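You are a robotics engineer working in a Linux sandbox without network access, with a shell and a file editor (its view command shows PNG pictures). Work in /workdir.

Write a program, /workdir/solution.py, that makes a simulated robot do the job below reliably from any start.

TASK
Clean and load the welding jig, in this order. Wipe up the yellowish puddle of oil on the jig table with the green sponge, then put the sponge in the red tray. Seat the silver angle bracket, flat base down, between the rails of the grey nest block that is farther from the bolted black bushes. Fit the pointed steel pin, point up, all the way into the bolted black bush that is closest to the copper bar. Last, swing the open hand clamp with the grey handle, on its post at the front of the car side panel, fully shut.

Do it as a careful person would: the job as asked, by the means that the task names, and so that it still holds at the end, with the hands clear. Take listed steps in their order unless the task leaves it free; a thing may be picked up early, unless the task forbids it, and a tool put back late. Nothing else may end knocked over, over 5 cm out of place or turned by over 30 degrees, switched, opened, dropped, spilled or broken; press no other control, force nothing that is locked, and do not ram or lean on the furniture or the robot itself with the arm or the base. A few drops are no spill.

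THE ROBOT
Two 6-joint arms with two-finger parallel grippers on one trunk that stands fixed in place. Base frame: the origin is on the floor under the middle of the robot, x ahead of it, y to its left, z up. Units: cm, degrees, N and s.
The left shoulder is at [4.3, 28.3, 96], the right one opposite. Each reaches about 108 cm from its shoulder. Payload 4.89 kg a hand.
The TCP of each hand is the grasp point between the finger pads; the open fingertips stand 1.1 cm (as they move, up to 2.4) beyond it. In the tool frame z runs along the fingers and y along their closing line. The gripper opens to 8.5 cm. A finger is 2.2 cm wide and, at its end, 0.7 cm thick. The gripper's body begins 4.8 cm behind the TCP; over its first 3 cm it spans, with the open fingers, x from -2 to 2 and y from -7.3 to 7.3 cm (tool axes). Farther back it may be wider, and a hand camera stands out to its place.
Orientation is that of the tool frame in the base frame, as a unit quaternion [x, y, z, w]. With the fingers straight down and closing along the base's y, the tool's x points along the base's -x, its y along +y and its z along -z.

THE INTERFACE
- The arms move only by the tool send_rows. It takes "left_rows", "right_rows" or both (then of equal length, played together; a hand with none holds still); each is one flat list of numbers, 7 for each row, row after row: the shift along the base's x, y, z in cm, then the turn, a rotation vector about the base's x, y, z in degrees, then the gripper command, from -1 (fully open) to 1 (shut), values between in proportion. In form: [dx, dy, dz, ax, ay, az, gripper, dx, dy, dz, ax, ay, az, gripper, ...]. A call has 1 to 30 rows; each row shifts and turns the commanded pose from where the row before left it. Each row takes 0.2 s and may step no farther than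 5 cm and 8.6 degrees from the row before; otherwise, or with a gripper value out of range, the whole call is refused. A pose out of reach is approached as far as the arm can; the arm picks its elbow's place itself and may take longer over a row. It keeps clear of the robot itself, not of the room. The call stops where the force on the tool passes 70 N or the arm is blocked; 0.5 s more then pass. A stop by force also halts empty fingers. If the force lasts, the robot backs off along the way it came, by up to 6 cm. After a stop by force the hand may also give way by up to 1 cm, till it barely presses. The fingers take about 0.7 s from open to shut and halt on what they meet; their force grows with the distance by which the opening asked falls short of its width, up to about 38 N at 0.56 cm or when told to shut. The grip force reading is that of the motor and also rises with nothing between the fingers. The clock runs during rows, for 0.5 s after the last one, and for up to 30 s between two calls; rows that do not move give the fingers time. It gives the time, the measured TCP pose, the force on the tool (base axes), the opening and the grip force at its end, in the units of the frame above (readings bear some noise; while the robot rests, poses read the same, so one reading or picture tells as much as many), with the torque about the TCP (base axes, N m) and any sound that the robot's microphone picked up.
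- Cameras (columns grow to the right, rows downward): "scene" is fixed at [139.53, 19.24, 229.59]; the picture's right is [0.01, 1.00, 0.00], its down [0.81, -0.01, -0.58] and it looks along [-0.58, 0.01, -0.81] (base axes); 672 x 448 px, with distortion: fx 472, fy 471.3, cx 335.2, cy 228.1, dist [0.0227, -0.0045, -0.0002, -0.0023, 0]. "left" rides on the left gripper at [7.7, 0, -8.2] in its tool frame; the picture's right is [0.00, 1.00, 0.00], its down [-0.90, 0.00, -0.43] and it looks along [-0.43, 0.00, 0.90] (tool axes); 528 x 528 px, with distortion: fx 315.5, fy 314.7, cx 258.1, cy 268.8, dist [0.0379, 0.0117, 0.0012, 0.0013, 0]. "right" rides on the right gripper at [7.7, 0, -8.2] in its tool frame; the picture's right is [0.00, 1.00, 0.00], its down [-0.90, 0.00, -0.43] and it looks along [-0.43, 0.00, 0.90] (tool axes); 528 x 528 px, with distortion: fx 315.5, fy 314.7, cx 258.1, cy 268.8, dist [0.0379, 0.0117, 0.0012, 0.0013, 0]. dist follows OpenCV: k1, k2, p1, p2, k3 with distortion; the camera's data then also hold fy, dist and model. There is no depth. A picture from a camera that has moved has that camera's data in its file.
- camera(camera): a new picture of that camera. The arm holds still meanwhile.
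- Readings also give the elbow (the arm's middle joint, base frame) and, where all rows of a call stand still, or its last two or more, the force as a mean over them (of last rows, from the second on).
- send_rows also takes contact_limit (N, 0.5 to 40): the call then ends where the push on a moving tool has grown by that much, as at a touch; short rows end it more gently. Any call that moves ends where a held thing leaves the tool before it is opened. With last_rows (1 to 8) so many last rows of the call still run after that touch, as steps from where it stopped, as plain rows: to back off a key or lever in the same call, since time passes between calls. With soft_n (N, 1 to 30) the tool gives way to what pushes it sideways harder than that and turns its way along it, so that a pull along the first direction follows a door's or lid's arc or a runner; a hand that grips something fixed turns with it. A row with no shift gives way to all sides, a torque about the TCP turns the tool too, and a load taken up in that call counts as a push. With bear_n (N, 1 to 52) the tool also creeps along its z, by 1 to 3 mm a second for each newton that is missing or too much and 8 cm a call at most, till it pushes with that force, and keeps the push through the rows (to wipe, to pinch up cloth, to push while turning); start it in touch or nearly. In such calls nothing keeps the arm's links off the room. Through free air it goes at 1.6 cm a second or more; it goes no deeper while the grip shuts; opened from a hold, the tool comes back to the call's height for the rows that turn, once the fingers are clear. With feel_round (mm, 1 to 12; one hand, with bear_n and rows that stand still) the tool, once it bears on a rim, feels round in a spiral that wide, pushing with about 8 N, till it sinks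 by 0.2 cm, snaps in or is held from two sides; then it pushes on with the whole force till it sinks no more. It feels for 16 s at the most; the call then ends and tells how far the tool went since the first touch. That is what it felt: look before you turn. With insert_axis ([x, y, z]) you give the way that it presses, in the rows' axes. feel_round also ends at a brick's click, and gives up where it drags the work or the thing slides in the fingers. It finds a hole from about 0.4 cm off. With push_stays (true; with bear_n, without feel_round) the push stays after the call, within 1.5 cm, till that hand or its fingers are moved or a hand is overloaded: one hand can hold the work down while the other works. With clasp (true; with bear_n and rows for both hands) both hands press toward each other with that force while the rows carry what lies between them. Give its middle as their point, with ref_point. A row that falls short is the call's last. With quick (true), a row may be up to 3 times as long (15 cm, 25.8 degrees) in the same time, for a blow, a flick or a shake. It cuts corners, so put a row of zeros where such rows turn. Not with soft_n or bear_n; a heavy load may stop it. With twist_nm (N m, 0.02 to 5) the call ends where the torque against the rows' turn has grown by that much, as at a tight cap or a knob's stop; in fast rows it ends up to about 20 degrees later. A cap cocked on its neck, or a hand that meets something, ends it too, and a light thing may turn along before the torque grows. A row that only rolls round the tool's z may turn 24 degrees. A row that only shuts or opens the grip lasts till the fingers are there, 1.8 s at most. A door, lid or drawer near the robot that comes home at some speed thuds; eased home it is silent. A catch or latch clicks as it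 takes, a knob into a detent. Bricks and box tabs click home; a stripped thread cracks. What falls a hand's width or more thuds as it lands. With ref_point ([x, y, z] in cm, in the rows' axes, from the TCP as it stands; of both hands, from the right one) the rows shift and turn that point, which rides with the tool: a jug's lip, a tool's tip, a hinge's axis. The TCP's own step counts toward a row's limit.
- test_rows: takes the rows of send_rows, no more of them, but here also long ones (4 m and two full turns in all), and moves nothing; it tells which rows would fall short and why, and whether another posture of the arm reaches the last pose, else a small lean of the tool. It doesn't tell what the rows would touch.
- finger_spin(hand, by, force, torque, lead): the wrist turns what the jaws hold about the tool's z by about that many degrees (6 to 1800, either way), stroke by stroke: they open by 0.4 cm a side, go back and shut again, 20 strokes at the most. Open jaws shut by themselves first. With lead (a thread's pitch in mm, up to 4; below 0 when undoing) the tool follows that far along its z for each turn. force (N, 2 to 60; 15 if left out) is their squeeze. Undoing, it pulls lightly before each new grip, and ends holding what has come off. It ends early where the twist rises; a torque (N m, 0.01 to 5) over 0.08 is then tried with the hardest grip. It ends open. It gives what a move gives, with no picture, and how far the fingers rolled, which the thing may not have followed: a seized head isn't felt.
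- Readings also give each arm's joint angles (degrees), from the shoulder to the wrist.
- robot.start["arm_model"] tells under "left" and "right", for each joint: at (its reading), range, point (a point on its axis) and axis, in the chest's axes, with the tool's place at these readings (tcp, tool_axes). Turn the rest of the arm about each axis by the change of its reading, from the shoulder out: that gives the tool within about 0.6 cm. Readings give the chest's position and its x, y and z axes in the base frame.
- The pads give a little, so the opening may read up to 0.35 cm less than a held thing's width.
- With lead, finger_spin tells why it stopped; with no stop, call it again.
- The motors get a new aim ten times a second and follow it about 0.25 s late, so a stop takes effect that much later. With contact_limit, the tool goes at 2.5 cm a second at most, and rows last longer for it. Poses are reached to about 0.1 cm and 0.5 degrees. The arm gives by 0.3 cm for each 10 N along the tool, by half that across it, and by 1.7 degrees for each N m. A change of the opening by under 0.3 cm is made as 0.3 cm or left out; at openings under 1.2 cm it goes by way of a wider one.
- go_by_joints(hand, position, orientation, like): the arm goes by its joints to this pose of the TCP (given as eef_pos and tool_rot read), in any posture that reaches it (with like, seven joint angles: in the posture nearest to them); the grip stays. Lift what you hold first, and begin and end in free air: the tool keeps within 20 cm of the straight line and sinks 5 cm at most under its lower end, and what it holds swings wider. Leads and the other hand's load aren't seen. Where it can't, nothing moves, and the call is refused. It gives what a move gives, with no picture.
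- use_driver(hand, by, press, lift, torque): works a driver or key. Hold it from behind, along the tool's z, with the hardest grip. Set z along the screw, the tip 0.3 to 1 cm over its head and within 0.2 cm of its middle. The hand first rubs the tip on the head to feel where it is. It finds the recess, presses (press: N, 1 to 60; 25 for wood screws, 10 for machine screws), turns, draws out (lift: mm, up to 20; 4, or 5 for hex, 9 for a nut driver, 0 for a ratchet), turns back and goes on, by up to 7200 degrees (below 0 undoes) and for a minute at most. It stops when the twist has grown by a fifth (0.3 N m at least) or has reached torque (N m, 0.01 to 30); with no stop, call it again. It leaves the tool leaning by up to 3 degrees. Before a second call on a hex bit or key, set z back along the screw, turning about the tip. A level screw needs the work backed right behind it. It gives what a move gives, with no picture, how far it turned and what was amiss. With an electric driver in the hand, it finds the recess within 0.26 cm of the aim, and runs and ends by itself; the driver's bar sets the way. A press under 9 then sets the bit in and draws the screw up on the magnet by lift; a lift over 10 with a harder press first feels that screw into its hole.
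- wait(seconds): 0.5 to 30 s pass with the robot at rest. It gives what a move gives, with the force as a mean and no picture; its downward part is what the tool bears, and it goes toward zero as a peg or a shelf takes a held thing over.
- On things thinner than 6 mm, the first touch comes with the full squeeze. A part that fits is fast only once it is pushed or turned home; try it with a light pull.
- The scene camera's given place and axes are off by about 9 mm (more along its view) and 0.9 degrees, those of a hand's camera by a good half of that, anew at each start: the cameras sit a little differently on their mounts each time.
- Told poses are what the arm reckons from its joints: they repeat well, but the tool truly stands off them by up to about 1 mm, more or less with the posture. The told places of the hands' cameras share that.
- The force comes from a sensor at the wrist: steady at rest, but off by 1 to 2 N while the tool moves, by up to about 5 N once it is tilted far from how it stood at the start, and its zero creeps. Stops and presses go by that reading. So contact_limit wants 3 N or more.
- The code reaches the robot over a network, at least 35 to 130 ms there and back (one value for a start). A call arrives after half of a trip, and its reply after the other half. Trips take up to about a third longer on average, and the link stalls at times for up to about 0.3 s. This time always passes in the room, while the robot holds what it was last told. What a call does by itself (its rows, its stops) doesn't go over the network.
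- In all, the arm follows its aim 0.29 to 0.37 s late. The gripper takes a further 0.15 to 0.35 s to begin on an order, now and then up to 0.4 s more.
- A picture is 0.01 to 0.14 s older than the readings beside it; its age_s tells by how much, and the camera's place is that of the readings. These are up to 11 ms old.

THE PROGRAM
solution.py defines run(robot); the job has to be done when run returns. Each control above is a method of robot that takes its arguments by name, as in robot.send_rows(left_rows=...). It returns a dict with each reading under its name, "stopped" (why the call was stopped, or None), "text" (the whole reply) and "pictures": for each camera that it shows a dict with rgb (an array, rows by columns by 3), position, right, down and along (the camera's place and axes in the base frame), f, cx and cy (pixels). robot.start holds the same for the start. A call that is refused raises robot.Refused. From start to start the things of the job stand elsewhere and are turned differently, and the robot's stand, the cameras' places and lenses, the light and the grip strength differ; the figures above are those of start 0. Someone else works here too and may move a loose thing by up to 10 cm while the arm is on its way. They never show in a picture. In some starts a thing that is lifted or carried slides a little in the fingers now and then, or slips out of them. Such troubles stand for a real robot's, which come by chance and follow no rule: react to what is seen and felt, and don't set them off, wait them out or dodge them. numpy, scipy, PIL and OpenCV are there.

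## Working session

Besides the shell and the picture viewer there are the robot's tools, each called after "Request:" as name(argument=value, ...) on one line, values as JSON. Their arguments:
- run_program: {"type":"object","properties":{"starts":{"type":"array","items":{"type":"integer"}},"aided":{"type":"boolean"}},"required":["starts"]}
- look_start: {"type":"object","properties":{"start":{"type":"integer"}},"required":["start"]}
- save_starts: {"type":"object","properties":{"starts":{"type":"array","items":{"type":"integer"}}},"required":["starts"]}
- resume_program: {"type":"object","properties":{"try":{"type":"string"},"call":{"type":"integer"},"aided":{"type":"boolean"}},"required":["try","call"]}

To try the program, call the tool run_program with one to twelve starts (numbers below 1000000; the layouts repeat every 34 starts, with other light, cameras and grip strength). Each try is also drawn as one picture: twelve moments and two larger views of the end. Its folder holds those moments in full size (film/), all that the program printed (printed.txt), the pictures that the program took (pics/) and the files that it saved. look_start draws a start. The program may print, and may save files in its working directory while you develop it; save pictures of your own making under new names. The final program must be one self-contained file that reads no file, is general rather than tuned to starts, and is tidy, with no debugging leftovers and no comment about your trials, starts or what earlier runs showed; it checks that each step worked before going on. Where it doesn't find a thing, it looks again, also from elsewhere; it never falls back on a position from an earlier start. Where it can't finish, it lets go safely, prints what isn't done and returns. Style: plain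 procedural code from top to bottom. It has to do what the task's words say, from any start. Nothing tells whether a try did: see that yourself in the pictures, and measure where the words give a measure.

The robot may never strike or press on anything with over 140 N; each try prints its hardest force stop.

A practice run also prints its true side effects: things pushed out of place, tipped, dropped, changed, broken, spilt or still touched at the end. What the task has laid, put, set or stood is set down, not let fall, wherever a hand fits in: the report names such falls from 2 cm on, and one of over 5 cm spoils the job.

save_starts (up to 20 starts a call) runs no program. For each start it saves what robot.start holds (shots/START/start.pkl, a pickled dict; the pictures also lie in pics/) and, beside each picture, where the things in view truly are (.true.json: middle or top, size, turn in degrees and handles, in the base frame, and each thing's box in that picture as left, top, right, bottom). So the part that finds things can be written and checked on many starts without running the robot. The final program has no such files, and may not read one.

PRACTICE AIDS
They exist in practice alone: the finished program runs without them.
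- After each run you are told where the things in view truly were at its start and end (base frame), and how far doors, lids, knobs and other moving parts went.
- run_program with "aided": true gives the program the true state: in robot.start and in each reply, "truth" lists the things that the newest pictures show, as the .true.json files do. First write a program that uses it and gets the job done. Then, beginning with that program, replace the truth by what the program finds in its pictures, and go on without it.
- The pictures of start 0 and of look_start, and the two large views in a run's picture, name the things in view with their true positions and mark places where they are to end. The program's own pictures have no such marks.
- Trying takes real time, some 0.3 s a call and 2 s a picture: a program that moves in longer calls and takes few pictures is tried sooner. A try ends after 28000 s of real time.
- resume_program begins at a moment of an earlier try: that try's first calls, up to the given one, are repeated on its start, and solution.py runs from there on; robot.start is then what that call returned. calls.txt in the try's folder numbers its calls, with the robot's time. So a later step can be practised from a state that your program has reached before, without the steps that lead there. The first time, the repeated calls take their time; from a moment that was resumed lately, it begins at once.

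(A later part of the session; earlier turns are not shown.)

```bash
        height = compose(tool_pose(hand), grasp)[0][2] - bush[0][2]
        trace("pin down", nudge, height)
        if height < 2.4:
            lower_to_touch(hand, shifted(above, Z * (bush[0][2] - 0.4 - pin[0][2])), 10, 0.3)
            state["things"]["pin"] = compose(tool_pose(hand), grasp)
            trace("pin home", state["things"]["pin"][0][2] - bush[0][2])
            return True
        move(hand, above, 1.0)
    return False


def pin_fitted(hand, bush):
    views = [look_at(hand, bush[0] + 4 * Z, 20, state["back"] + twist, lean) for twist, lean in ((-70, 30), (0, 30))]
    guess = state["things"]["pin"]
    pose, score = max([fit(PIN, start, views, ANY_WAY, others=[(BUSH, bush)]) for start in (guess, upright_over(bush[0], guess))],
                      key=lambda result: result[1])
    trace("fitted", round(score, 2), pose[0] - bush[0], angle_between(pose[1][:, 2], Z))
    if score > GOOD_FIT["pin"]:
        state["things"]["pin"] = pose
    return score > GOOD_FIT["pin"] and abs(pose[0][2] - bush[0][2]) < 0.25 and np.linalg.norm(pose[0] - bush[0]) < 0.5


def fit_pin(hand, bush):
    for _ in range(5):
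        pose = locate(hand, "pin")

        def onward(grip):
            stops = carrying_stops("pin", invert(grip), pose, (bush[0], pose[1]), 3.5)
            return stops + [compose((bush[0], pose[1]), grip)]

        if not reach_for(hand, "pin", pin_grips(pose, hand), 4.5, 5.0, onward):
            let_go(hand, 4.5)
            continue
        set_opening(hand, 2.3)
        set_opening(hand, 0)
        state["held"] = hand, "pin"
        pose = state["things"]["pin"]
        grasp = compose(invert(tool_pose(hand)), pose)
        try:
            if holds(hand, "pin"):
                goal = bush[0], pose[1]
                lifted, over = carrying_stops("pin", grasp, pose, goal, 3.5)
                short = shifted(over, -5 * unit(flat(over[1][:, 2])))
                travel(hand, lifted, short, step=2.0)
                view = look(hand)
                seen, score = fit(BUSH, bush, [view], SLIDING, (8, 5, 3, 2, 2), [(PIN, compose(tool_pose(hand), grasp))])
                trace("bush", round(score, 2), seen[0] - bush[0])
                travel(hand, over, step=2.0)
                lower_pin(hand, seen if score > 0.4 else bush, grasp)
        except Trouble:
            if holds(hand, "pin"):
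                raise
        let_go(hand, 3.6, 6)
        if pin_fitted(hand, bush):
            return
    raise Trouble("the pin is not in the bush")
E
cat > src/90_run.py <<'E'


def trace(*words):
    pass


def run(robot):
    start = robot.start
    state.clear()
    state.update(robot=robot, readings=dict(start), heard=[], room=[], table=0.0, things={}, fixed=[], held=None,
                 arms={hand: read_arm(start, hand) for hand in ("left", "right")},
                 mounts={name: np.zeros(6) for name in ("left", "right", "scene")},
                 grips={"left": -1.0, "right": -1.0})
    state["aims"] = {hand: tool_pose(hand) for hand in state["arms"]}
    hand, nest, bush, views = survey(start)
    puddle = find_puddle(hand, views)
    trace("puddle", puddle.mean(axis=0), len(puddle) * 0.04)
    stow_sponge(hand, wipe_oil(hand, puddle))
    seat_bracket(hand, nest)
    fit_pin(hand, bush)
    set_opening(hand, 8.5)
    V = direction(state["back"]); U = np.cross(V, Z)
    pv = nest[0] - 28 * U + 11 * V + 43.5 * Z
    look_at(hand, state["strip"][1], 44, state["back"])
    for off, h in ((12 * U - 14 * V, 62), (-2 * U - 26 * V, 68)):
        try:
            eye = at_height(nest[0] + off, state["table"] + h)
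            d = pv + 5 * Z - eye
            axes = tool_turn(heading(d), angle_between(d, -Z) - 15)
            stops = easiest(hand, [[(eye - axes @ CAMERA_ON_TOOL, axes)]])
            if stops: travel(hand, *stops); look(hand)
            else: trace("no clamp view")
        except Trouble as e: trace(e)
E
cat > dev/rec.py <<'E'

import pickle as _pk, time as _tm, traceback as _tb
np.set_printoptions(precision=2,suppress=True,linewidth=170)
_run=run; _out=[]
def trace(*w): _out.append('[%d] '%(len(state['robot'].log)-1)+' '.join(str(np.round(x,2)) if isinstance(x,(float,np.floating)) else str(x) for x in w))
class _Rec:
    def __init__(s,robot): s._r=robot; s.start=robot.start; s.Refused=robot.Refused; s.log=[('start',{},s._strip(robot.start))]; s.tr={}
    def _strip(s,r): return {**r,'pictures':{k:{a:b for a,b in p.items() if a!='rgb'} for k,p in r.get('pictures',{}).items()}} if isinstance(r,dict) else r
    def __getattr__(s,n):
        def f(**k):
            r=getattr(s._r,n)(**k); s.log.append((n,k,s._strip(r)))
            if n!='test_rows' and r.get('stopped') and 'as much as was asked' not in r['stopped']: trace('STOP:',r['stopped'])
            for l in r.get('text','').splitlines():
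                if n!='test_rows' and not l.startswith(('left_','right_','chest','clock','right joints','left joints','taken','stopped')): trace('TEXT:',l)
                if n=='test_rows' and 'short' in l: trace('test:',l[:130])
            for t in r.get('truth',[]):
                if 'centre' in t and 'clamp' not in t['name']:
                    c=np.array(t['centre']); o=s.tr.get(t['name'])
                    if o is not None and np.linalg.norm(c-o)>.5 and not (state.get('held') and state['held'][1] in t['name']): trace('TRUTH moved',t['name'],o,c,t.get('yaw'),t.get('tilt'))
                    s.tr[t['name']]=c
            return r
        return f
def run(robot):
    r=_Rec(robot); t=_tm.process_time(); end='ok'
    try: _run(r)
    except Exception as e: _out.append(_tb.format_exc()); end='EXC '+repr(e)
    _pk.dump(r.log,open('log.pkl','wb')); open('out.txt','w').write('\n'.join(_out)+'\n')
    _pk.dump({k:v for k,v in state.items() if k not in('robot','readings','fixed','room')}|{'fixedposes':[p for m,p in state['fixed']]},open('state.pkl','wb'))
    print(end,'cpu',round(_tm.process_time()-t))
E
./mk.sh
```

```text
(no output)
```

Request:
run_program(starts=[1,28], aided=true)

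```text
start 1: the program ran to its end; ended at 88 s after 51 calls; force stops 0; side effects: pad is still touched; picture: runs/007_start1/film.png
truly, at the start (base frame, cm): scouring sponge middle [53.7, -12.7, 72.6]; shim tray middle [29.0, 26.2, 72.5], turned -45.0 degrees; gusset bracket middle [64.3, -2.1, 72.8], turned -45.0 degrees; left bracket nest top [57.3, 20.5, 74.0], turned -45.0 degrees; locating pin middle [72.8, -13.4, 75.0], turned -45.0 degrees; left pin bush top [95.5, -20.5, 71.0], turned -45.0 degrees; front middle hand clamp middle [45.2, 48.1, 125.0], turned to 75.0 degrees (shut 0.0, open 75.0)
truly, at the end (base frame, cm): scouring sponge middle [67.3, -11.1, 85.9]; shim tray middle [29.0, 26.2, 72.5], turned -45.0 degrees; gusset bracket middle [64.3, -2.1, 72.8], turned -45.0 degrees; left bracket nest top [57.3, 20.5, 74.0], turned -45.0 degrees; locating pin middle [72.8, -13.4, 75.0], turned -45.0 degrees; left pin bush top [95.5, -20.5, 71.0], turned -45.0 degrees; front middle hand clamp middle [45.2, 48.1, 125.0], turned to 75.0 degrees (shut 0.0, open 75.0)
truly, parts that move: front middle hand clamp turns from 0 (shut) to 75 (open) degrees: 75 at the start, 75 to 75 on the way, 75 at the end
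EXC Trouble('there is no room to wipe') cpu 23

start 28: the program ran to its end; ended at 189 s after 146 calls; force stops 0; side effects: none; picture: runs/007_start28/film.png
truly, at the start (base frame, cm): scouring sponge middle [34.0, -57.0, 72.6]; shim tray middle [44.0, -12.0, 72.5], turned -90.0 degrees; gusset bracket middle [49.0, -57.0, 72.8], turned -90.0 degrees; left bracket nest top [60.0, -36.0, 74.0], turned -90.0 degrees; locating pin middle [47.0, -71.0, 75.0], turned -90.0 degrees; left pin bush top [58.0, -92.0, 71.0], turned -90.0 degrees; front middle hand clamp middle [71.0, -8.0, 125.0], turned to 75.0 degrees (shut 0.0, open 75.0); front left hand clamp middle [78.4, 29.7, 119.4], turned to -0.0 degrees (shut 0.0, open 75.0)
truly, at the end (base frame, cm): scouring sponge middle [44.0, -11.2, 73.0]; shim tray middle [44.0, -12.0, 72.5], turned -90.0 degrees; gusset bracket middle [60.0, -36.0, 75.8], turned -90.0 degrees; left bracket nest top [60.0, -36.0, 74.0], turned -90.0 degrees; locating pin middle [58.0, -92.0, 75.0], turned -90.0 degrees; left pin bush top [58.0, -92.0, 71.0], turned -90.0 degrees; front middle hand clamp middle [71.0, -8.0, 125.0], turned to 75.0 degrees (shut 0.0, open 75.0); front left hand clamp middle [78.4, 29.7, 119.4], turned to -0.0 degrees (shut 0.0, open 75.0)
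truly, parts that move: front middle hand clamp turns from 0 (shut) to 75 (open) degrees: 75 at the start, 75 to 75 on the way, 75 at the end; front left hand clamp turns from 0 (shut) to 75 (open) degrees: -0 at the start, -0 to -0 on the way, -0 at the end
ok cpu 17
```

```bash
cd /workdir; cat runs/007_start1/out.txt runs/007_start28/out.txt | cut -c1-170
```

```text
[21] calibration [ 0.39  0.05 -0.78 -0.33  0.26  0.17] [57.26 20.52 74.04 85.55 -7.78 74.03] 9 0.01
[21] bush [83.44 -2.64 70.99] 0.18
[21] bush [59.74 41.61 70.99] 0.08
[21] bush [59.73 41.61 70.99] 0.09
[21] bush [51.75 57.71 70.99] 0.17
[21] bush [71.89 57.89 70.99] 0.19
[21] bush [101.14 -26.23  70.99] 0.68
[21] bush [77.9  12.63 70.99] 0.17
[21] bush [78.69 13.72 70.99] 0.15
[21] bush [ 95.46 -20.55  70.99] 0.74
[21] bush [121.16 -14.42  70.99] 0.13
[21] bush [72.28 57.54 70.99] 0.22
[21] bush [80.58 65.33 70.99] 0.24
[21] bush [79.74 70.82 70.99] 0.32
[21] bush [80.58 65.33 70.99] 0.24
[21] bush [31.78 52.16 70.99] 0.14
[24] bush [83.45 -2.62 70.99] 0.17
[24] bush [60.71 42.55 70.99] 0.08
[24] bush [60.71 42.69 70.99] 0.08
[24] bush [51.75 57.71 70.99] 0.17
[24] bush [71.89 57.89 70.99] 0.19
[24] bush [101.14 -26.23  70.99] 0.68
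[24] bush [77.9  12.63 70.99] 0.17
[24] bush [78.69 13.72 70.99] 0.15
[24] bush [ 95.46 -20.55  70.99] 0.74
[24] bush [121.16 -14.42  70.99] 0.13
[24] bush [72.28 57.54 70.99] 0.22
[24] bush [80.58 65.33 70.99] 0.24
[24] bush [79.74 70.82 70.99] 0.32
[24] bush [80.58 65.33 70.99] 0.24
[24] bush [31.78 52.16 70.99] 0.14
[24] recognise tray False [28.98 26.19 70.99] 0.78
[24] first tray (array([28.98, 26.19, 70.99]), np.float64(134.9255523958614))
[24] recognise sponge False [ 53.88 -12.49  70.99] 0.54
[24] first sponge (array([ 53.88, -12.49,  70.99]), np.float64(134.61960807710764))
[24] recognise bracket False [64.28 -2.04 70.99] 0.59
[24] first bracket (array([64.28, -2.04, 70.99]), np.float64(-46.303301891656425))
[24] recognise pin False [ 72.86 -13.47  70.99] 0.58
[24] first pin (array([ 72.86, -13.47,  70.99]), np.float64(0.011164508235308571))
[24] puddle [62.38 -6.15 70.99] 99.16
[27] locate sponge [ 53.74 -12.29  70.99] 0.35
[27] recognise sponge False [ 53.94 -12.86  70.99] 0.33
[31] still sponge [0.28 0.02 0.  ] 0.47
[34] still sponge [ 0.17 -0.12  0.  ] 0.39
[41] oil [] 0.8
[51] oil [1.3] 0.78
Traceback (most recent call last):
  File "solution.py", line 1532, in run
    try: _run(r)
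         ~~~~^^^
  File "solution.py", line 1492, in run
    stow_sponge(hand, wipe_oil(hand, puddle))
                      ~~~~~~~~^^^^^^^^^^^^^^
  File "solution.py", line 1241, in wipe_oil
    raise Trouble("there is no room to wipe")
<run_path>.Trouble: there is no room to wipe

[21] calibration [ 0.23 -0.11  0.47  0.11 -0.15  0.53] [ 60.   -36.02  74.04  59.97 -76.06  74.02] 9 0.01
[21] bush [83.17 -4.97 70.98] 0.15
[21] bush [  57.92 -100.17   70.98] 0.73
[21] bush [ 57.94 -92.12  70.98] 0.73
[21] bush [111.28 -16.71  70.98] 0.35
[21] bush [111.14 -18.59  70.98] 0.28
[24] bush [83.17 -4.97 70.98] 0.15
[24] bush [  57.92 -100.17   70.98] 0.73
[24] bush [ 57.94 -92.12  70.98] 0.73
[24] bush [111.28 -16.71  70.98] 0.35
[24] bush [111.14 -18.59  70.98] 0.28
[24] recognise tray False [ 43.99 -11.98  70.98] 0.84
[24] first tray (array([ 43.99, -11.98,  70.98]), np.float64(90.00401341786636))
[24] recognise sponge False [ 34.24 -56.96  70.98] 0.53
[24] first sponge (array([ 34.24, -56.96,  70.98]), np.float64(89.76737860838138))
[24] recognise bracket False [ 48.96 -56.95  70.98] 0.59
[24] first bracket (array([ 48.96, -56.95,  70.98]), np.float64(-91.61464989477007))
[24] recognise pin False [ 46.97 -71.09  70.98] 0.6
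[24] first pin (array([ 46.97, -71.09,  70.98]), np.float64(-0.012394489857604864))
[24] puddle [ 42.11 -36.99  70.98] 41.2
[27] locate sponge [ 34.3  -56.74  70.98] 0.35
[27] recognise sponge False [ 33.75 -57.3   70.98] 0.53
[31] still sponge [-0.05 -0.21  0.  ] 0.45
[34] still sponge [-0.09 -0.29  0.  ] 0.36
[41] oil [39.5] 1.0
[51] oil [] 1.0
[54] locate tray [ 44.   -11.95  70.98] 0.8
[54] recognise tray False [ 44.   -11.95  70.98] 0.8
[57] tray before [ 0.01 -0.01  0.  ] 0.58
[58] sponge down [-0.05  0.02  0.46]
[63] recognise tray False [ 44.06 -11.99  70.98] 0.69
[63] sponge in tray [5.49 3.22 3.2 ]
[66] locate bracket [ 48.97 -57.04  70.98] 0.59
[70] still bracket [-0.1  -0.01  0.  ] 0.56
[73] still bracket [ 0.01 -0.01  0.  ] 0.59
[75] gripped [ 48.9  -57.1   70.98] 0.58
[77] in hand bracket 0.64 [ 0.13  0.01 -0.09] [0.02 0.79 0.2 ]
[77] nest 0.56 [-0.04  0.01  0.  ] [ 0.  0. -0.]
[77] miss [-0.16 -0.08 -0.62] [ 0.06  0.71 -0.02]
[79] in hand bracket 0.64 [-0.09 -0.04  0.07] [ 0.15 -0.88 -0.01]
[79] nest 0.55 [-0.03  0.02  0.  ] [0.   0.   0.13]
[79] miss [ 0.1   0.01 -0.01] [-0.09 -0.66  0.11]
[81] in hand bracket 0.64 [ 0.06  0.01 -0.01] [-0.01  0.48  0.04]
[81] nest 0.53 [-0.    0.01  0.  ] [0.  0.  0.2]
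[81] miss [-0.06  0.02  0.05] [-0.01  0.39  0.2 ]
[83] in hand bracket 0.6 [ 0.01  0.01 -0.03] [-0.2   0.16  0.05]
[83] nest 0.52 [-0.03 -0.01  0.  ] [0.   0.   0.16]
[83] miss [-0.03  0.03 -0.05] [ 0.12 -0.02 -0.35]
[85] bracket down (0, 0) 1.25
[87] in hand bracket 0.65 [ 0.01 -0.   -0.  ] [ 0.06 -0.39 -0.11]
[87] nest 0.56 [-0.    0.03  0.  ] [0. 0. 0.]
[87] miss [ 0.07 -0.04 -0.19] [ 0.14 -0.33 -0.06]
[89] in hand bracket 0.64 [-0.01  0.02  0.08] [0.02 0.38 0.14]
[89] nest 0.54 [-0.02 -0.    0.  ] [0.   0.   0.05]
[89] miss [-0.04  0.04  0.08] [0.11 0.53 0.13]
[91] in hand bracket 0.64 [ 0.01  0.   -0.03] [-0.02  0.08  0.1 ]
[91] nest 0.53 [-0.02 -0.03  0.  ] [0.   0.   0.26]
[91] miss [-0.02  0.02 -0.01] [0.14 0.12 0.35]
[93] in hand bracket 0.65 [ 0.01 -0.04 -0.06] [ 0.08  0.12 -0.06]
[93] nest 0.56 [-0.04  0.    0.  ] [0.   0.   0.03]
[93] miss [-0.02 -0.   -0.06] [-0.35  0.32 -0.42]
[95] bracket down (0, 0) 0.18
[103] seated 0.59 [-0.04 -0.02 -0.03] 1.18
[106] locate pin [ 47.03 -71.05  70.98] 0.66
[110] still pin [-0.1   0.03  0.  ] 0.89
[113] still pin [-0.02  0.01  0.  ] 0.9
[117] bush 0.67 [0.04 0.06 0.  ]
[119] in hand pin 0.71 [ 0.22 -0.02 -0.08] [ 0.42  1.25 -0.01]
[119] miss [-0.18  0.02 -2.08] 1.11
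[121] in hand pin 0.75 [-0.13  0.07  0.1 ] [-0.25 -0.63 -0.32]
[121] miss [0.07 0.07 0.12] 0.49
[123] in hand pin 0.76 [-0.    0.02 -0.05] [-0.02  0.02 -0.1 ]
[123] miss [ 0.04  0.01 -0.02] 0.15
[125] in hand pin 0.76 [0.   0.01 0.01] [ 0.1  -0.04 -0.1 ]
[125] miss [-0.09  0.05  0.  ] 0.12
[127] pin down (0, 0) 2.11
[128] pin home 0.08
[136] fitted 0.73 [0.03 0.1  0.09] 0.24
```

```bash
cd /workdir && ls && cat mk.sh && wc -l src/*.py && cat src/00_head.py src/10_models.py src/11_things.py
```

```text
__pycache__
dev
dv.py
dvv.py
ls1.py
m1.npy
mk.sh
mont.py
ms.py
off.py
pics
runs
shots
solution.py
src
start0
t1.py
t2.py
t3.py
t4.py
t5.py
v
vw.py
#!/bin/bash
cd /workdir; if [ "$1" = final ]; then cat src/*.py > solution.py; else cat src/*.py dev/rec.py $1 > solution.py; fi; python3 -m py_compile solution.py
   95 src/00_head.py
   55 src/10_models.py
   68 src/11_things.py
  157 src/20_vision.py
   74 src/21_colour.py
   53 src/22_scan.py
  249 src/30_arm.py
  159 src/40_survey.py
  126 src/50_find.py
  100 src/60_handle.py
  155 src/70_wipe.py
  183 src/75_parts.py
   33 src/90_run.py
 1507 total
"""Clean and load the welding jig: wipe the oil, seat the bracket, fit the pin, shut the clamp.

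Lengths are in cm, angles in degrees, places in the robot's base frame. A pose is a pair
(position, rotation matrix). Things are found by fitting the edges of simple solid models
to the camera pictures.
"""
import itertools

import cv2
import numpy as np
from scipy.optimize import least_squares
from scipy.spatial import ConvexHull
from scipy.spatial.transform import Rotation

X, Y, Z = np.eye(3)
FINGERS_DOWN = np.diag([-1.0, 1.0, -1.0])
CAMERA_ON_TOOL = np.array([7.7, 0.0, -8.2])
CAMERA_TILT = 25.5
FULL_OPENING = 8.5
CRUISING_HEIGHT = 12.5

state = {}


class Trouble(Exception):
    """A step cannot be finished."""


# ---------------------------------------------------------------- geometry

def unit(vector):
    return np.asarray(vector, float) / np.linalg.norm(vector)


def flat(vector):
    return np.array([vector[0], vector[1], 0.0])


def at_height(point, height):
    return np.array([point[0], point[1], height], float)


def turn(vector):
    """Rotation matrix of a rotation vector in degrees."""
    return cv2.Rodrigues(np.radians(np.asarray(vector, float)))[0]


def turn_vector(matrix):
    return Rotation.from_matrix(matrix).as_rotvec(degrees=True)


def heading(vector):
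    return np.degrees(np.arctan2(vector[1], vector[0]))


def direction(angle):
    return turn(angle * Z)[:, 0]


def angle_between(a, b):
    return np.degrees(np.arccos(np.clip(unit(a) @ unit(b), -1, 1)))


def wrap(angle, period=360):
    return (angle + period / 2) % period - period / 2


def swing(a, b):
    """Smallest rotation that takes direction a to direction b."""
    axis = np.cross(a, b)
    return turn(axis / (np.linalg.norm(axis) + 1e-12) * angle_between(a, b))


def compose(a, b):
    return a[0] + a[1] @ b[0], a[1] @ b[1]


def invert(pose):
    return -pose[1].T @ pose[0], pose[1].T


def shifted(pose, shift):
    return pose[0] + shift, pose[1]


def tool_turn(yaw, lean=0.0, lean_toward=None):
    """Tool pointing down with its camera looking along yaw, then leant toward a heading."""
    toward = direction(yaw if lean_toward is None else lean_toward)
    return turn(np.cross(toward, Z) * lean) @ turn(yaw * Z) @ FINGERS_DOWN


def fingertip_reach(opening):
    """How far the fingertips stand beyond the TCP at this opening."""
    return np.sqrt(32.66 - (opening / 2 - 0.55) ** 2) - 3.255


# ---------------------------------------------------------------- solid models

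def box(xs, ys, zs):
    return np.array(list(itertools.product(xs, ys, zs)), float)


def lathe(profile, centre=(0, 0), sides=24, phase=0):
    """Solid of revolution about z from (radius, height) pairs."""
    angles = np.radians(phase + np.arange(sides) * 360 / sides)
    return np.array([[centre[0] + r * np.cos(a), centre[1] + r * np.sin(a), z]
                     for r, z in profile for a in angles])


def make_model(solids, spacing=0.3):
    """Sample the edges of convex solids, each with its tangent and the two faces that meet there."""
    samples, hulls = [], []
    for corners in solids:
        hull = ConvexHull(corners)
        faces = hull.equations
        hulls.append(np.unique(faces.round(5), axis=0))
        for face, neighbours in enumerate(hull.neighbors):
            for k, other in enumerate(neighbours):
                if other < face or faces[face, :3] @ faces[other, :3] > 0.9999:
                    continue
                a, b = corners[np.delete(hull.simplices[face], k)]
                length = np.linalg.norm(b - a)
                count = max(1, round(length / spacing))
                samples += [[*(a + (b - a) * (i + 0.5) / count), *unit(b - a), *faces[face], *faces[other],
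                             length / count] for i in range(count)]
    samples = np.array(samples)
    return dict(points=samples[:, :3], tangents=samples[:, 3:6], face_a=samples[:, 6:10],
                face_b=samples[:, 10:14], lengths=samples[:, 14], hulls=hulls, corners=np.vstack(solids),
                crease=np.sum(samples[:, 6:9] * samples[:, 10:13], axis=1) < 0.75)


def hidden(model, points, eye):
    """Which points lie behind the model as seen from eye (all in the model's frame)."""
    result = np.zeros(len(points), bool)
    for faces in model["hulls"]:
        near = points @ faces[:, :3].T + faces[:, 3] + 0.01
        rate = faces[:, :3] @ eye + faces[:, 3] + 0.01 - near
        crossing = -near / np.where(np.abs(rate) < 1e-9, 1e-9, rate)
        enters = np.where(rate < 0, crossing, 0).max(axis=1)
        leaves = np.where(rate >= 0, crossing, 1).min(axis=1)
        result |= enters < leaves
    return result


def visible_edges(model, eye):
    front_a = model["face_a"][:, :3] @ eye + model["face_a"][:, 3] > 0
    front_b = model["face_b"][:, :3] @ eye + model["face_b"][:, 3] > 0
    index = np.flatnonzero((front_a != front_b) | (front_a & model["crease"]))
    return index[~hidden(model, model["points"][index], eye)]


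def nest_model():
    """Origin at the blue dot on the floor of the pocket, x along the pocket."""
    solids = [box((-6, 6), (-5, 5), (-NEST_HEIGHT, 0)), lathe([(0.6, 0), (0.6, 0.05)])]
    for side in (-1, 1):
        solids.append(box((side * 4.13, side * 5.53), (-2.93, 2.93), (0, RAIL_HEIGHT)))
        solids.append(box((-2.92, 2.92), (side * 2.65, side * 4.05), (0, RAIL_HEIGHT)))
        solids += [lathe([(0.54, 0), (0.54, 0.4)], (side * 4.9, y), 12) for y in (-4.05, 4.05)]
    return make_model(solids)


def bracket_model():
    """Origin in the middle of the underside, x along the wall, the wall at +y."""
    sheet = 0.25
    solids = [box((-4, 4), (-2.5, 2.5), (0, sheet)), box((-4, 4), (2.5 - sheet, 2.5), (sheet, BRACKET_HEIGHT))]
    for side in (-1, 1):
        solids.append(np.array([[side * x, y, z] for x in (4 - sheet, 4)
                                for y, z in ((-1.25, sheet), (2.5 - sheet, sheet), (2.5 - sheet, 3.25))]))
        solids.append(lathe([(0.75, sheet), (0.75, 0.65)], (side * 1.95, -0.3), 6))
    return make_model(solids)


def pin_model():
    """Origin in the middle of the foot, z toward the point."""
    return make_model([lathe([(0.78, 0), (0.78, 3.1)]), lathe([(1.28, 3.1), (1.28, 3.6)]),
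                       lathe([(0.9, 3.6), (0.9, 6.45), (0.3, 8.03)])], 0.2)


def bush_model():
    """Origin on the table, y through the two bolts."""
    return make_model([lathe([(1.97, 0), (1.97, BUSH_HEIGHT)]), lathe([(0.88, BUSH_HEIGHT), (0.88, BUSH_HEIGHT + 0.02)]),
                       box((-0.92, 0.92), (-3.42, 3.42), (0, 0.6))]
                      + [lathe([(0.45, 0.6), (0.45, 1.0)], (0, y), 12) for y in (-2.75, 2.75)])


def sponge_model():
    return make_model([np.vstack([lathe([(0.8, 0), (0.8, 2.9)], (x, y), 12) for x in (-3.7, 3.7) for y in (-2.2, 2.2)])], 0.5)


def tray_model():
    solids = [box((-10, 10), (-5, 5), (0, TRAY_FLOOR))]
    for side in (-1, 1):
        solids.append(box((-10, 10), (side * 4.7, side * 5), (TRAY_FLOOR, 3)))
        solids.append(box((side * 9.7, side * 10), (-4.7, 4.7), (TRAY_FLOOR, 3)))
        solids.append(box((side * 10, side * 10.6), (-4, 4), (2.4, 2.8)))
    return make_model(solids, 0.7)


def clamp_model():
    """Origin on the pivot, z along the hinge, x along the handle; shutting turns x toward y."""
    grip = lathe([(1.0, 8.8), (1.55, 9.6), (1.6, 18.2), (1.15, 19.2), (0.4, 19.6)], sides=16)[:, [2, 0, 1]]
    stem = lathe([(0.7, 3.5), (0.7, 8.8)], sides=16)[:, [2, 0, 1]]
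    lever = np.array([[x, y, z] for z in (-1.2, 1.2)
                      for x, y in ((3, -2.2), (3, 2.2), (11, 2.2), (11, -2.2), (17.5, -0.8), (17.5, 2.2))])
    solids = [grip, stem, lever @ turn(LEVER_ANGLE * Z).T]
    for side in (-1, 1):
        solids.append(lathe([(3.7, side * 1.5), (3.7, side * 2.7)]))
        solids.append(lathe([(1.5, side * 2.7), (1.5, side * 3.9)], sides=12))
    return make_model(solids, 0.6)


NEST_HEIGHT, RAIL_HEIGHT, BRACKET_HEIGHT, BUSH_HEIGHT, TRAY_FLOOR = 3.0, 1.2, 3.6, 3.0, 0.3
LEVER_ANGLE = 70.0
NEST, BRACKET, PIN, BUSH = nest_model(), bracket_model(), pin_model(), bush_model()
SPONGE, TRAY, CLAMP = sponge_model(), tray_model(), clamp_model()
COPPER = make_model([box((-7.5, 7.5), (-2.5, 2.5), (0, 2.5))], 0.7)
BACK_OF_JIG = make_model([box((-150, 150), (14, 100), (20, 50))], 100)
MODELS = {"tray": TRAY, "sponge": SPONGE, "bracket": BRACKET, "pin": PIN}
```

```bash
cd /workdir && cat src/20_vision.py src/21_colour.py src/22_scan.py
```

```text
# ---------------------------------------------------------------- cameras

def make_view(name, picture):
    """A picture with its camera's data and the maps that the edge search needs."""
    left, _, right = np.linalg.svd(np.array([picture["right"], picture["down"], picture["along"]]).T)
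    rgb = np.asarray(picture["rgb"], np.float32)
    smooth = cv2.GaussianBlur(np.sqrt(rgb + 12) * 24, (0, 0), 0.8)
    slopes = np.dstack([cv2.Sobel(smooth, cv2.CV_32F, 1, 0, ksize=1), cv2.Sobel(smooth, cv2.CV_32F, 0, 1, ksize=1)]) / 2
    return dict(name=name, rgb=rgb, slopes=slopes, told=(np.array(picture["position"], float), left @ right),
                focal=np.array([picture["f"], picture.get("fy", picture["f"])]),
                centre=np.array([picture["cx"], picture["cy"]]),
                dist=np.array(picture.get("dist", np.zeros(5)), float),
                clear=np.ones(rgb.shape[:2], np.uint8))


def camera_pose(view, mount=None):
    """The told pose of the camera, corrected by the measured error of its mount."""
    mount = state["mounts"][view["name"]] if mount is None else mount
    return compose(view["told"], (mount[:3], turn(mount[3:])))


def project(view, points, mount=None):
    eye, axes = camera_pose(view, mount)
    local = (np.asarray(points) - eye) @ axes
    depth = np.maximum(local[..., 2], 0.1)
    x, y = np.clip(local[..., 0] / depth, -3, 3), np.clip(local[..., 1] / depth, -3, 3)
    k1, k2, p1, p2, k3 = view["dist"]
    r2 = np.minimum(x * x + y * y, 2.5)
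    radial = 1 + r2 * (k1 + r2 * (k2 + r2 * k3))
    return np.stack([x * radial + 2 * p1 * x * y + p2 * (r2 + 2 * x * x),
                     y * radial + p1 * (r2 + 2 * y * y) + 2 * p2 * x * y], axis=-1) * view["focal"] + view["centre"]


def rays(view, pixels):
    eye, axes = camera_pose(view)
    ideal = (np.reshape(pixels, (-1, 1, 2)) - view["centre"]) / view["focal"]
    ideal = cv2.undistortPoints(ideal, np.eye(3), view["dist"]).reshape(-1, 2)
    along = np.c_[ideal, np.ones(len(ideal))] @ axes.T
    return eye, along / np.linalg.norm(along, axis=1, keepdims=True)


def on_level(view, pixels, height):
    eye, along = rays(view, pixels)
    return eye + along * (height - eye[2]) / np.minimum(along[:, 2:], -1e-3)


def sample(image, pixels):
    """Image values at an array (rows by columns by 2) of pixel places; zero outside."""
    return cv2.remap(image, pixels.astype(np.float32), None, cv2.INTER_LINEAR)


def in_sight(view, points):
    pixels = project(view, np.atleast_2d(points))
    return sample(view["clear"], pixels[None])[0] > 0


def cover(view, corners, margin=5):
    """Mark the part of a picture that a convex solid hides."""
    outline = cv2.convexHull(project(view, corners).round().astype(np.int32))
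    cv2.fillConvexPoly(view["clear"], outline, 0)
    cv2.polylines(view["clear"], [outline], True, 0, margin)


def cover_gripper(view, tool, opening):
    half, tip = opening / 2, fingertip_reach(opening)
    solids = [box((-2, 2), (-3.8, 3.8), (-7.5, -4.8))]
    for side in (-1, 1):
        solids.append(box((-1.1, 1.1), (side * half, side * (half + 0.75)), (tip - 3.8, tip)))
        solids.append(box((-1.4, 1.4), (side * (half + 0.3), side * (half + 1.5)), (tip - 5.5, tip - 2.2)))
        solids.append(np.vstack([box((-1.9, 1.9), (side * half, side * (half + 2.8)), (tip - 4.6, tip - 5.5)),
                                 box((-1.9, 1.9), (side * 0.9, side * 6.5), (-8.0,))]))
    for corners in solids:
        cover(view, corners @ tool[1].T + tool[0])
    view["clear"][:3] = view["clear"][-3:] = view["clear"][:, :3] = view["clear"][:, -3:] = 0


# ---------------------------------------------------------------- fitting models to edges

def outline(model, pose, view, others=()):
    """Visible edge samples of a placed model: model points, pixels, image normals and weights."""
    eye = camera_pose(view)[0]
    index = visible_edges(model, (eye - pose[0]) @ pose[1])
    world = model["points"][index] @ pose[1].T + pose[0]
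    keep = np.ones(len(index), bool) if view["clear"] is None or not len(index) else in_sight(view, world)
    for other, (place, axes) in others:
        keep &= ~hidden(other, (world - place) @ axes, (eye - place) @ axes)
    index, world = index[keep], world[keep]
    pixels = project(view, world)
    along = (project(view, world + 0.05 * model["tangents"][index] @ pose[1].T) - pixels) / 0.05
    scale = np.linalg.norm(along, axis=1) + 1e-9
    normals = np.c_[-along[:, 1], along[:, 0]] / scale[:, None]
    return model["points"][index], pixels, normals, scale * model["lengths"][index]


def edge_strength(view, pixels, normals):
    """Contrast across the normals, less the contrast along them, at pixels (samples by steps by 2)."""
    tangents = np.c_[normals[:, 1], -normals[:, 0]]
    slopes = sum(np.dstack([sample(view["slopes"][..., k:k + 3], pixels + shift * tangents[:, None]) for k in (0, 3)])
                 for shift in (-1.3, 0, 1.3)) / 3
    across = slopes[..., :3] * normals[:, None, :1] + slopes[..., 3:] * normals[:, None, 1:]
    along = slopes[..., :3] * tangents[:, None, :1] + slopes[..., 3:] * tangents[:, None, 1:]
    return np.sqrt(np.mean(across ** 2, axis=2)), np.sqrt(np.mean(along ** 2, axis=2))


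def match_edges(view, pixels, normals, reach):
    """Distance along each normal to the likeliest edge in the picture, and how clear that edge is (0 to 1)."""
    steps = np.arange(-reach - 1, reach + 1.01, 0.5)
    across, along = edge_strength(view, pixels[:, None] + steps[:, None] * normals[:, None], normals)
    clarity = np.clip((across - 1.5 * along - 0.5) / (across + 3), 0, 1)
    peaks = (across[:, 1:-1] >= across[:, :-2]) & (across[:, 1:-1] > across[:, 2:])
    merit = peaks * clarity[:, 1:-1] * np.exp(-0.5 * (steps[1:-1] / (0.7 * reach)) ** 2)
    rows, best = np.arange(len(pixels)), merit.argmax(axis=1) + 1
    before, peak, after = across[rows, best - 1], across[rows, best], across[rows, best + 1]
    fine = np.clip(0.5 * (after - before) / np.maximum(2 * peak - before - after, 1e-6), -0.5, 0.5)
    return steps[best] + 0.5 * fine, clarity[rows, best] * (merit.max(axis=1) > 0)


def fit(model, pose, views, freedom, reaches=(6, 4, 3, 2, 2), others=()):
    """Refine a pose on the edges in the views; returns it with the share of its outline that was found.

    Each row of freedom is a way in which the pose may change (shift and turn, base axes).
    """
    freedom = np.array(freedom, float)
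    score = 0.0
    for reach in reaches:
        slopes, gaps, weights, lengths = [], [], [], []
        for view in views:
            points, pixels, normals, length = outline(model, pose, view, others)
            if len(points) < 5:
                continue
            gap, clarity = match_edges(view, pixels, normals, reach)
            arms = points @ pose[1].T
            moves = [way[:3] + np.cross(np.radians(way[3:]), arms) for way in freedom]
            slopes.append(np.array([np.sum((project(view, pose[0] + arms + 0.01 * move) - pixels) * normals, axis=1)
                                    for move in moves]).T / 0.01)
            gaps.append(gap), weights.append(clarity), lengths.append(length)
        if not gaps:
            return pose, 0.0
        slopes, gaps, weights, lengths = map(np.concatenate, (slopes, gaps, weights, lengths))
        step = np.zeros(len(freedom))
        for _ in range(6):
            trust = weights * lengths / (1 + ((gaps - slopes @ step) / (0.3 * reach)) ** 2)
            step = np.linalg.solve(slopes.T @ (slopes * trust[:, None]) + 2 * np.eye(len(step)),
                                   slopes.T @ (trust * gaps))
        change = step @ freedom
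        pose = pose[0] + change[:3], turn(change[3:]) @ pose[1]
        found = np.minimum(2 * weights, 1) * np.exp(-0.5 * (gaps - slopes @ step) ** 2)
        score = found @ lengths / (lengths.sum() + 30)
    return pose, score


SLIDING = np.eye(6)[[0, 1]]
SHIFTING = np.eye(6)[[0, 1, 2]]
ON_TABLE = np.eye(6)[[0, 1, 5]]
LEVEL = np.eye(6)[[0, 1, 2, 5]]
ANY_WAY = np.eye(6)


# ---------------------------------------------------------------- colours

def tints(view):
    """Redness, blueness and brightness of each pixel, as logarithms relative to the pale background."""
    if "tints" not in view:
        levels = np.log(cv2.GaussianBlur(view["rgb"], (0, 0), 0.8) + 8)
        maps = np.dstack([levels[..., 0] - levels[..., 1], levels[..., 2] - levels[..., 1], levels[..., 1]])
        seen = maps[view["clear"] > 0]
        low, high = np.percentile(seen[:, 2], (45, 85))
        view["tints"] = maps - np.median(seen[(seen[:, 2] >= low) & (seen[:, 2] <= high)], axis=0)
    return view["tints"]


def colour_mask(view, colour):
    red, blue, bright = np.moveaxis(tints(view), 2, 0)
    if colour == "green":
        mask = (red < -0.2) & (blue < -0.3) & (bright < -0.2)
    elif colour == "red":
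        mask = (red > 0.95) & (blue > -0.75)
    elif colour == "copper":
        mask = (red > 0.33) & (red < 0.95) & (blue < -0.18) & (blue > -0.8) & (bright > -1.0)
    elif colour == "cyan":
        mask = (red < -0.42) & (blue > 0) & (bright > -0.45)
    else:
        mask = (bright < -1.0) & (np.abs(red) < 0.5) & (np.abs(blue) < 0.4)
    return (mask & (view["clear"] > 0)).astype(np.uint8)


def blobs(view, colour, least=20):
    """Patches of a colour, largest first, each with its border and whether it is wholly in sight."""
    borders, _ = cv2.findContours(cv2.morphologyEx(colour_mask(view, colour), cv2.MORPH_CLOSE, np.ones((3, 3))),
                                  cv2.RETR_EXTERNAL, cv2.CHAIN_APPROX_NONE)
    inner = cv2.erode(view["clear"], np.ones((5, 5)), borderValue=0)
    found = []
    for border in borders:
        moments, border = cv2.moments(border), border[:, 0]
        if moments["m00"] >= least:
            found.append(dict(area=moments["m00"], border=border.astype(float),
                              middle=np.array([moments["m10"], moments["m01"]]) / moments["m00"],
                              whole=inner[border[:, 1], border[:, 0]].all()))
    return sorted(found, key=lambda blob: -blob["area"])


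def meeting_point(sightings):
    """The point nearest to the rays of (view, pixel) pairs, and how far the worst ray misses it."""
    lines = [rays(view, pixel) for view, pixel in sightings]
    across = [np.eye(3) - np.outer(along, along) for _, along in lines]
    point = np.linalg.lstsq(sum(across), sum(m @ eye for m, (eye, _) in zip(across, lines)), rcond=None)[0]
    return point, max(np.linalg.norm(m @ (point - eye)) for m, (eye, _) in zip(across, lines))


def spot_in_space(views, colour, area):
    """Where two cameras agree on a patch of this colour and of about this area (cm2)."""
    best, place = 3.0, None
    for first, second in itertools.combinations(views, 2):
        for a, b in itertools.product(blobs(first, colour)[:6], blobs(second, colour)[:6]):
            sightings = [(first, a["middle"]), (second, b["middle"])]
            point, miss = meeting_point(sightings)
            offsets = [point - view["told"][0] for view in (first, second)]
            sizes = [blob["area"] * (np.linalg.norm(offset) / view["focal"][0]) ** 2
                     for view, blob, offset in zip((first, second), (a, b), offsets)]
            cost = (0.5 * miss + np.abs(np.log(np.array(sizes) / area)).sum() + 10 / (1 + angle_between(*offsets))
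                    + 0.7 * (not a["whole"]) + 0.7 * (not b["whole"]))
            if cost < best and offsets[0][2] < 0 and offsets[1][2] < 0 and np.linalg.norm(point[:2]) < 130:
                best, place = cost, point
    return place


def lay_patch(view, blob, height):
    """Centre, heading, length and width of the rectangle around a patch that lies at this height."""
    centre, (a, b), angle = cv2.minAreaRect(on_level(view, blob["border"], height)[:, :2].astype(np.float32))
    return at_height(centre, height), angle + 90 * (b > a), max(a, b), min(a, b)


# ---------------------------------------------------------------- searching for a model

def edge_maps(view, slack):
    """For 8 edge directions: how well an edge within slack pixels of each pixel fits that direction."""
    if ("edges", slack) not in view:
        maps = []
        for angle in np.arange(8) * np.pi / 8:
            along_x, along_y = view["slopes"][..., :3], view["slopes"][..., 3:]
            across = np.sqrt(np.mean((along_x * np.cos(angle) + along_y * np.sin(angle)) ** 2, axis=2))
            along = np.sqrt(np.mean((along_y * np.cos(angle) - along_x * np.sin(angle)) ** 2, axis=2))
            clarity = cv2.blur(np.clip((across - 1.2 * along - 0.8) / (across + 2), 0, 1).astype(np.float32), (3, 3))
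            maps.append(cv2.dilate(clarity, cv2.getStructuringElement(cv2.MORPH_ELLIPSE, (2 * slack + 1,) * 2)))
        maps = np.array(maps)
        view["edges", slack] = np.where(view["clear"] > 0, maps - 0.7 * maps.mean(axis=0), 0).astype(np.float32)
    return view["edges", slack]


def scan(model, pose, views, shifts, step):
    """How well the model's outline lies on edges for each of the shifts (a grid of this step) from pose."""
    total = np.zeros(len(shifts), np.float32)
    for view in views:
        points, _, normals, lengths = outline(model, pose, dict(view, clear=None))
        if len(points) < 5:
            continue
        chosen = np.searchsorted(np.cumsum(lengths), (np.arange(70) + 0.5) / 70 * lengths.sum())
        world = points[chosen] @ pose[1].T + pose[0]
        pixels = project(view, world)
        rates = np.stack([project(view, world + axis) - project(view, world - axis) for axis in np.eye(3)], axis=1) / 2
        slack = int(np.clip(0.6 * step * view["focal"][0] / np.linalg.norm(pose[0] - view["told"][0]), 1, 6))
        maps = edge_maps(view, slack)
        bins = np.round(np.arctan2(normals[chosen, 1], normals[chosen, 0]) * 8 / np.pi).astype(int) % 8
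        places = (pixels[:, None] + shifts @ rates + 0.5).astype(np.int32)
        total += maps[bins[:, None], np.clip(places[..., 1], 0, maps.shape[1] - 1),
                      np.clip(places[..., 0], 0, maps.shape[2] - 1)].mean(axis=0)
    return total / len(views)


def grid(step, *halves):
    return np.array(list(itertools.product(*[np.arange(-int(half / step), int(half / step) + 1) * step
                                             for half in halves])), float)


def search(model, guesses, views, halves, step, freedom, keep=6, allowed=lambda pose: True):
    """Scan round each guessed pose and refine the best hits; returns (pose, score) pairs, best first."""
    shifts, hits = grid(step, *halves), []
    for guess in guesses:
        scores = scan(model, guess, views, shifts, step)
        hits.append((scores.max(), shifted(guess, shifts[scores.argmax()])))
    hits = [pose for _, pose in sorted(hits, key=lambda hit: -hit[0]) if allowed(pose)][:keep]
    results = [fit(model, pose, views, freedom) for pose in hits]
    return sorted([result for result in results if allowed(result[0])], key=lambda result: -result[1])
```

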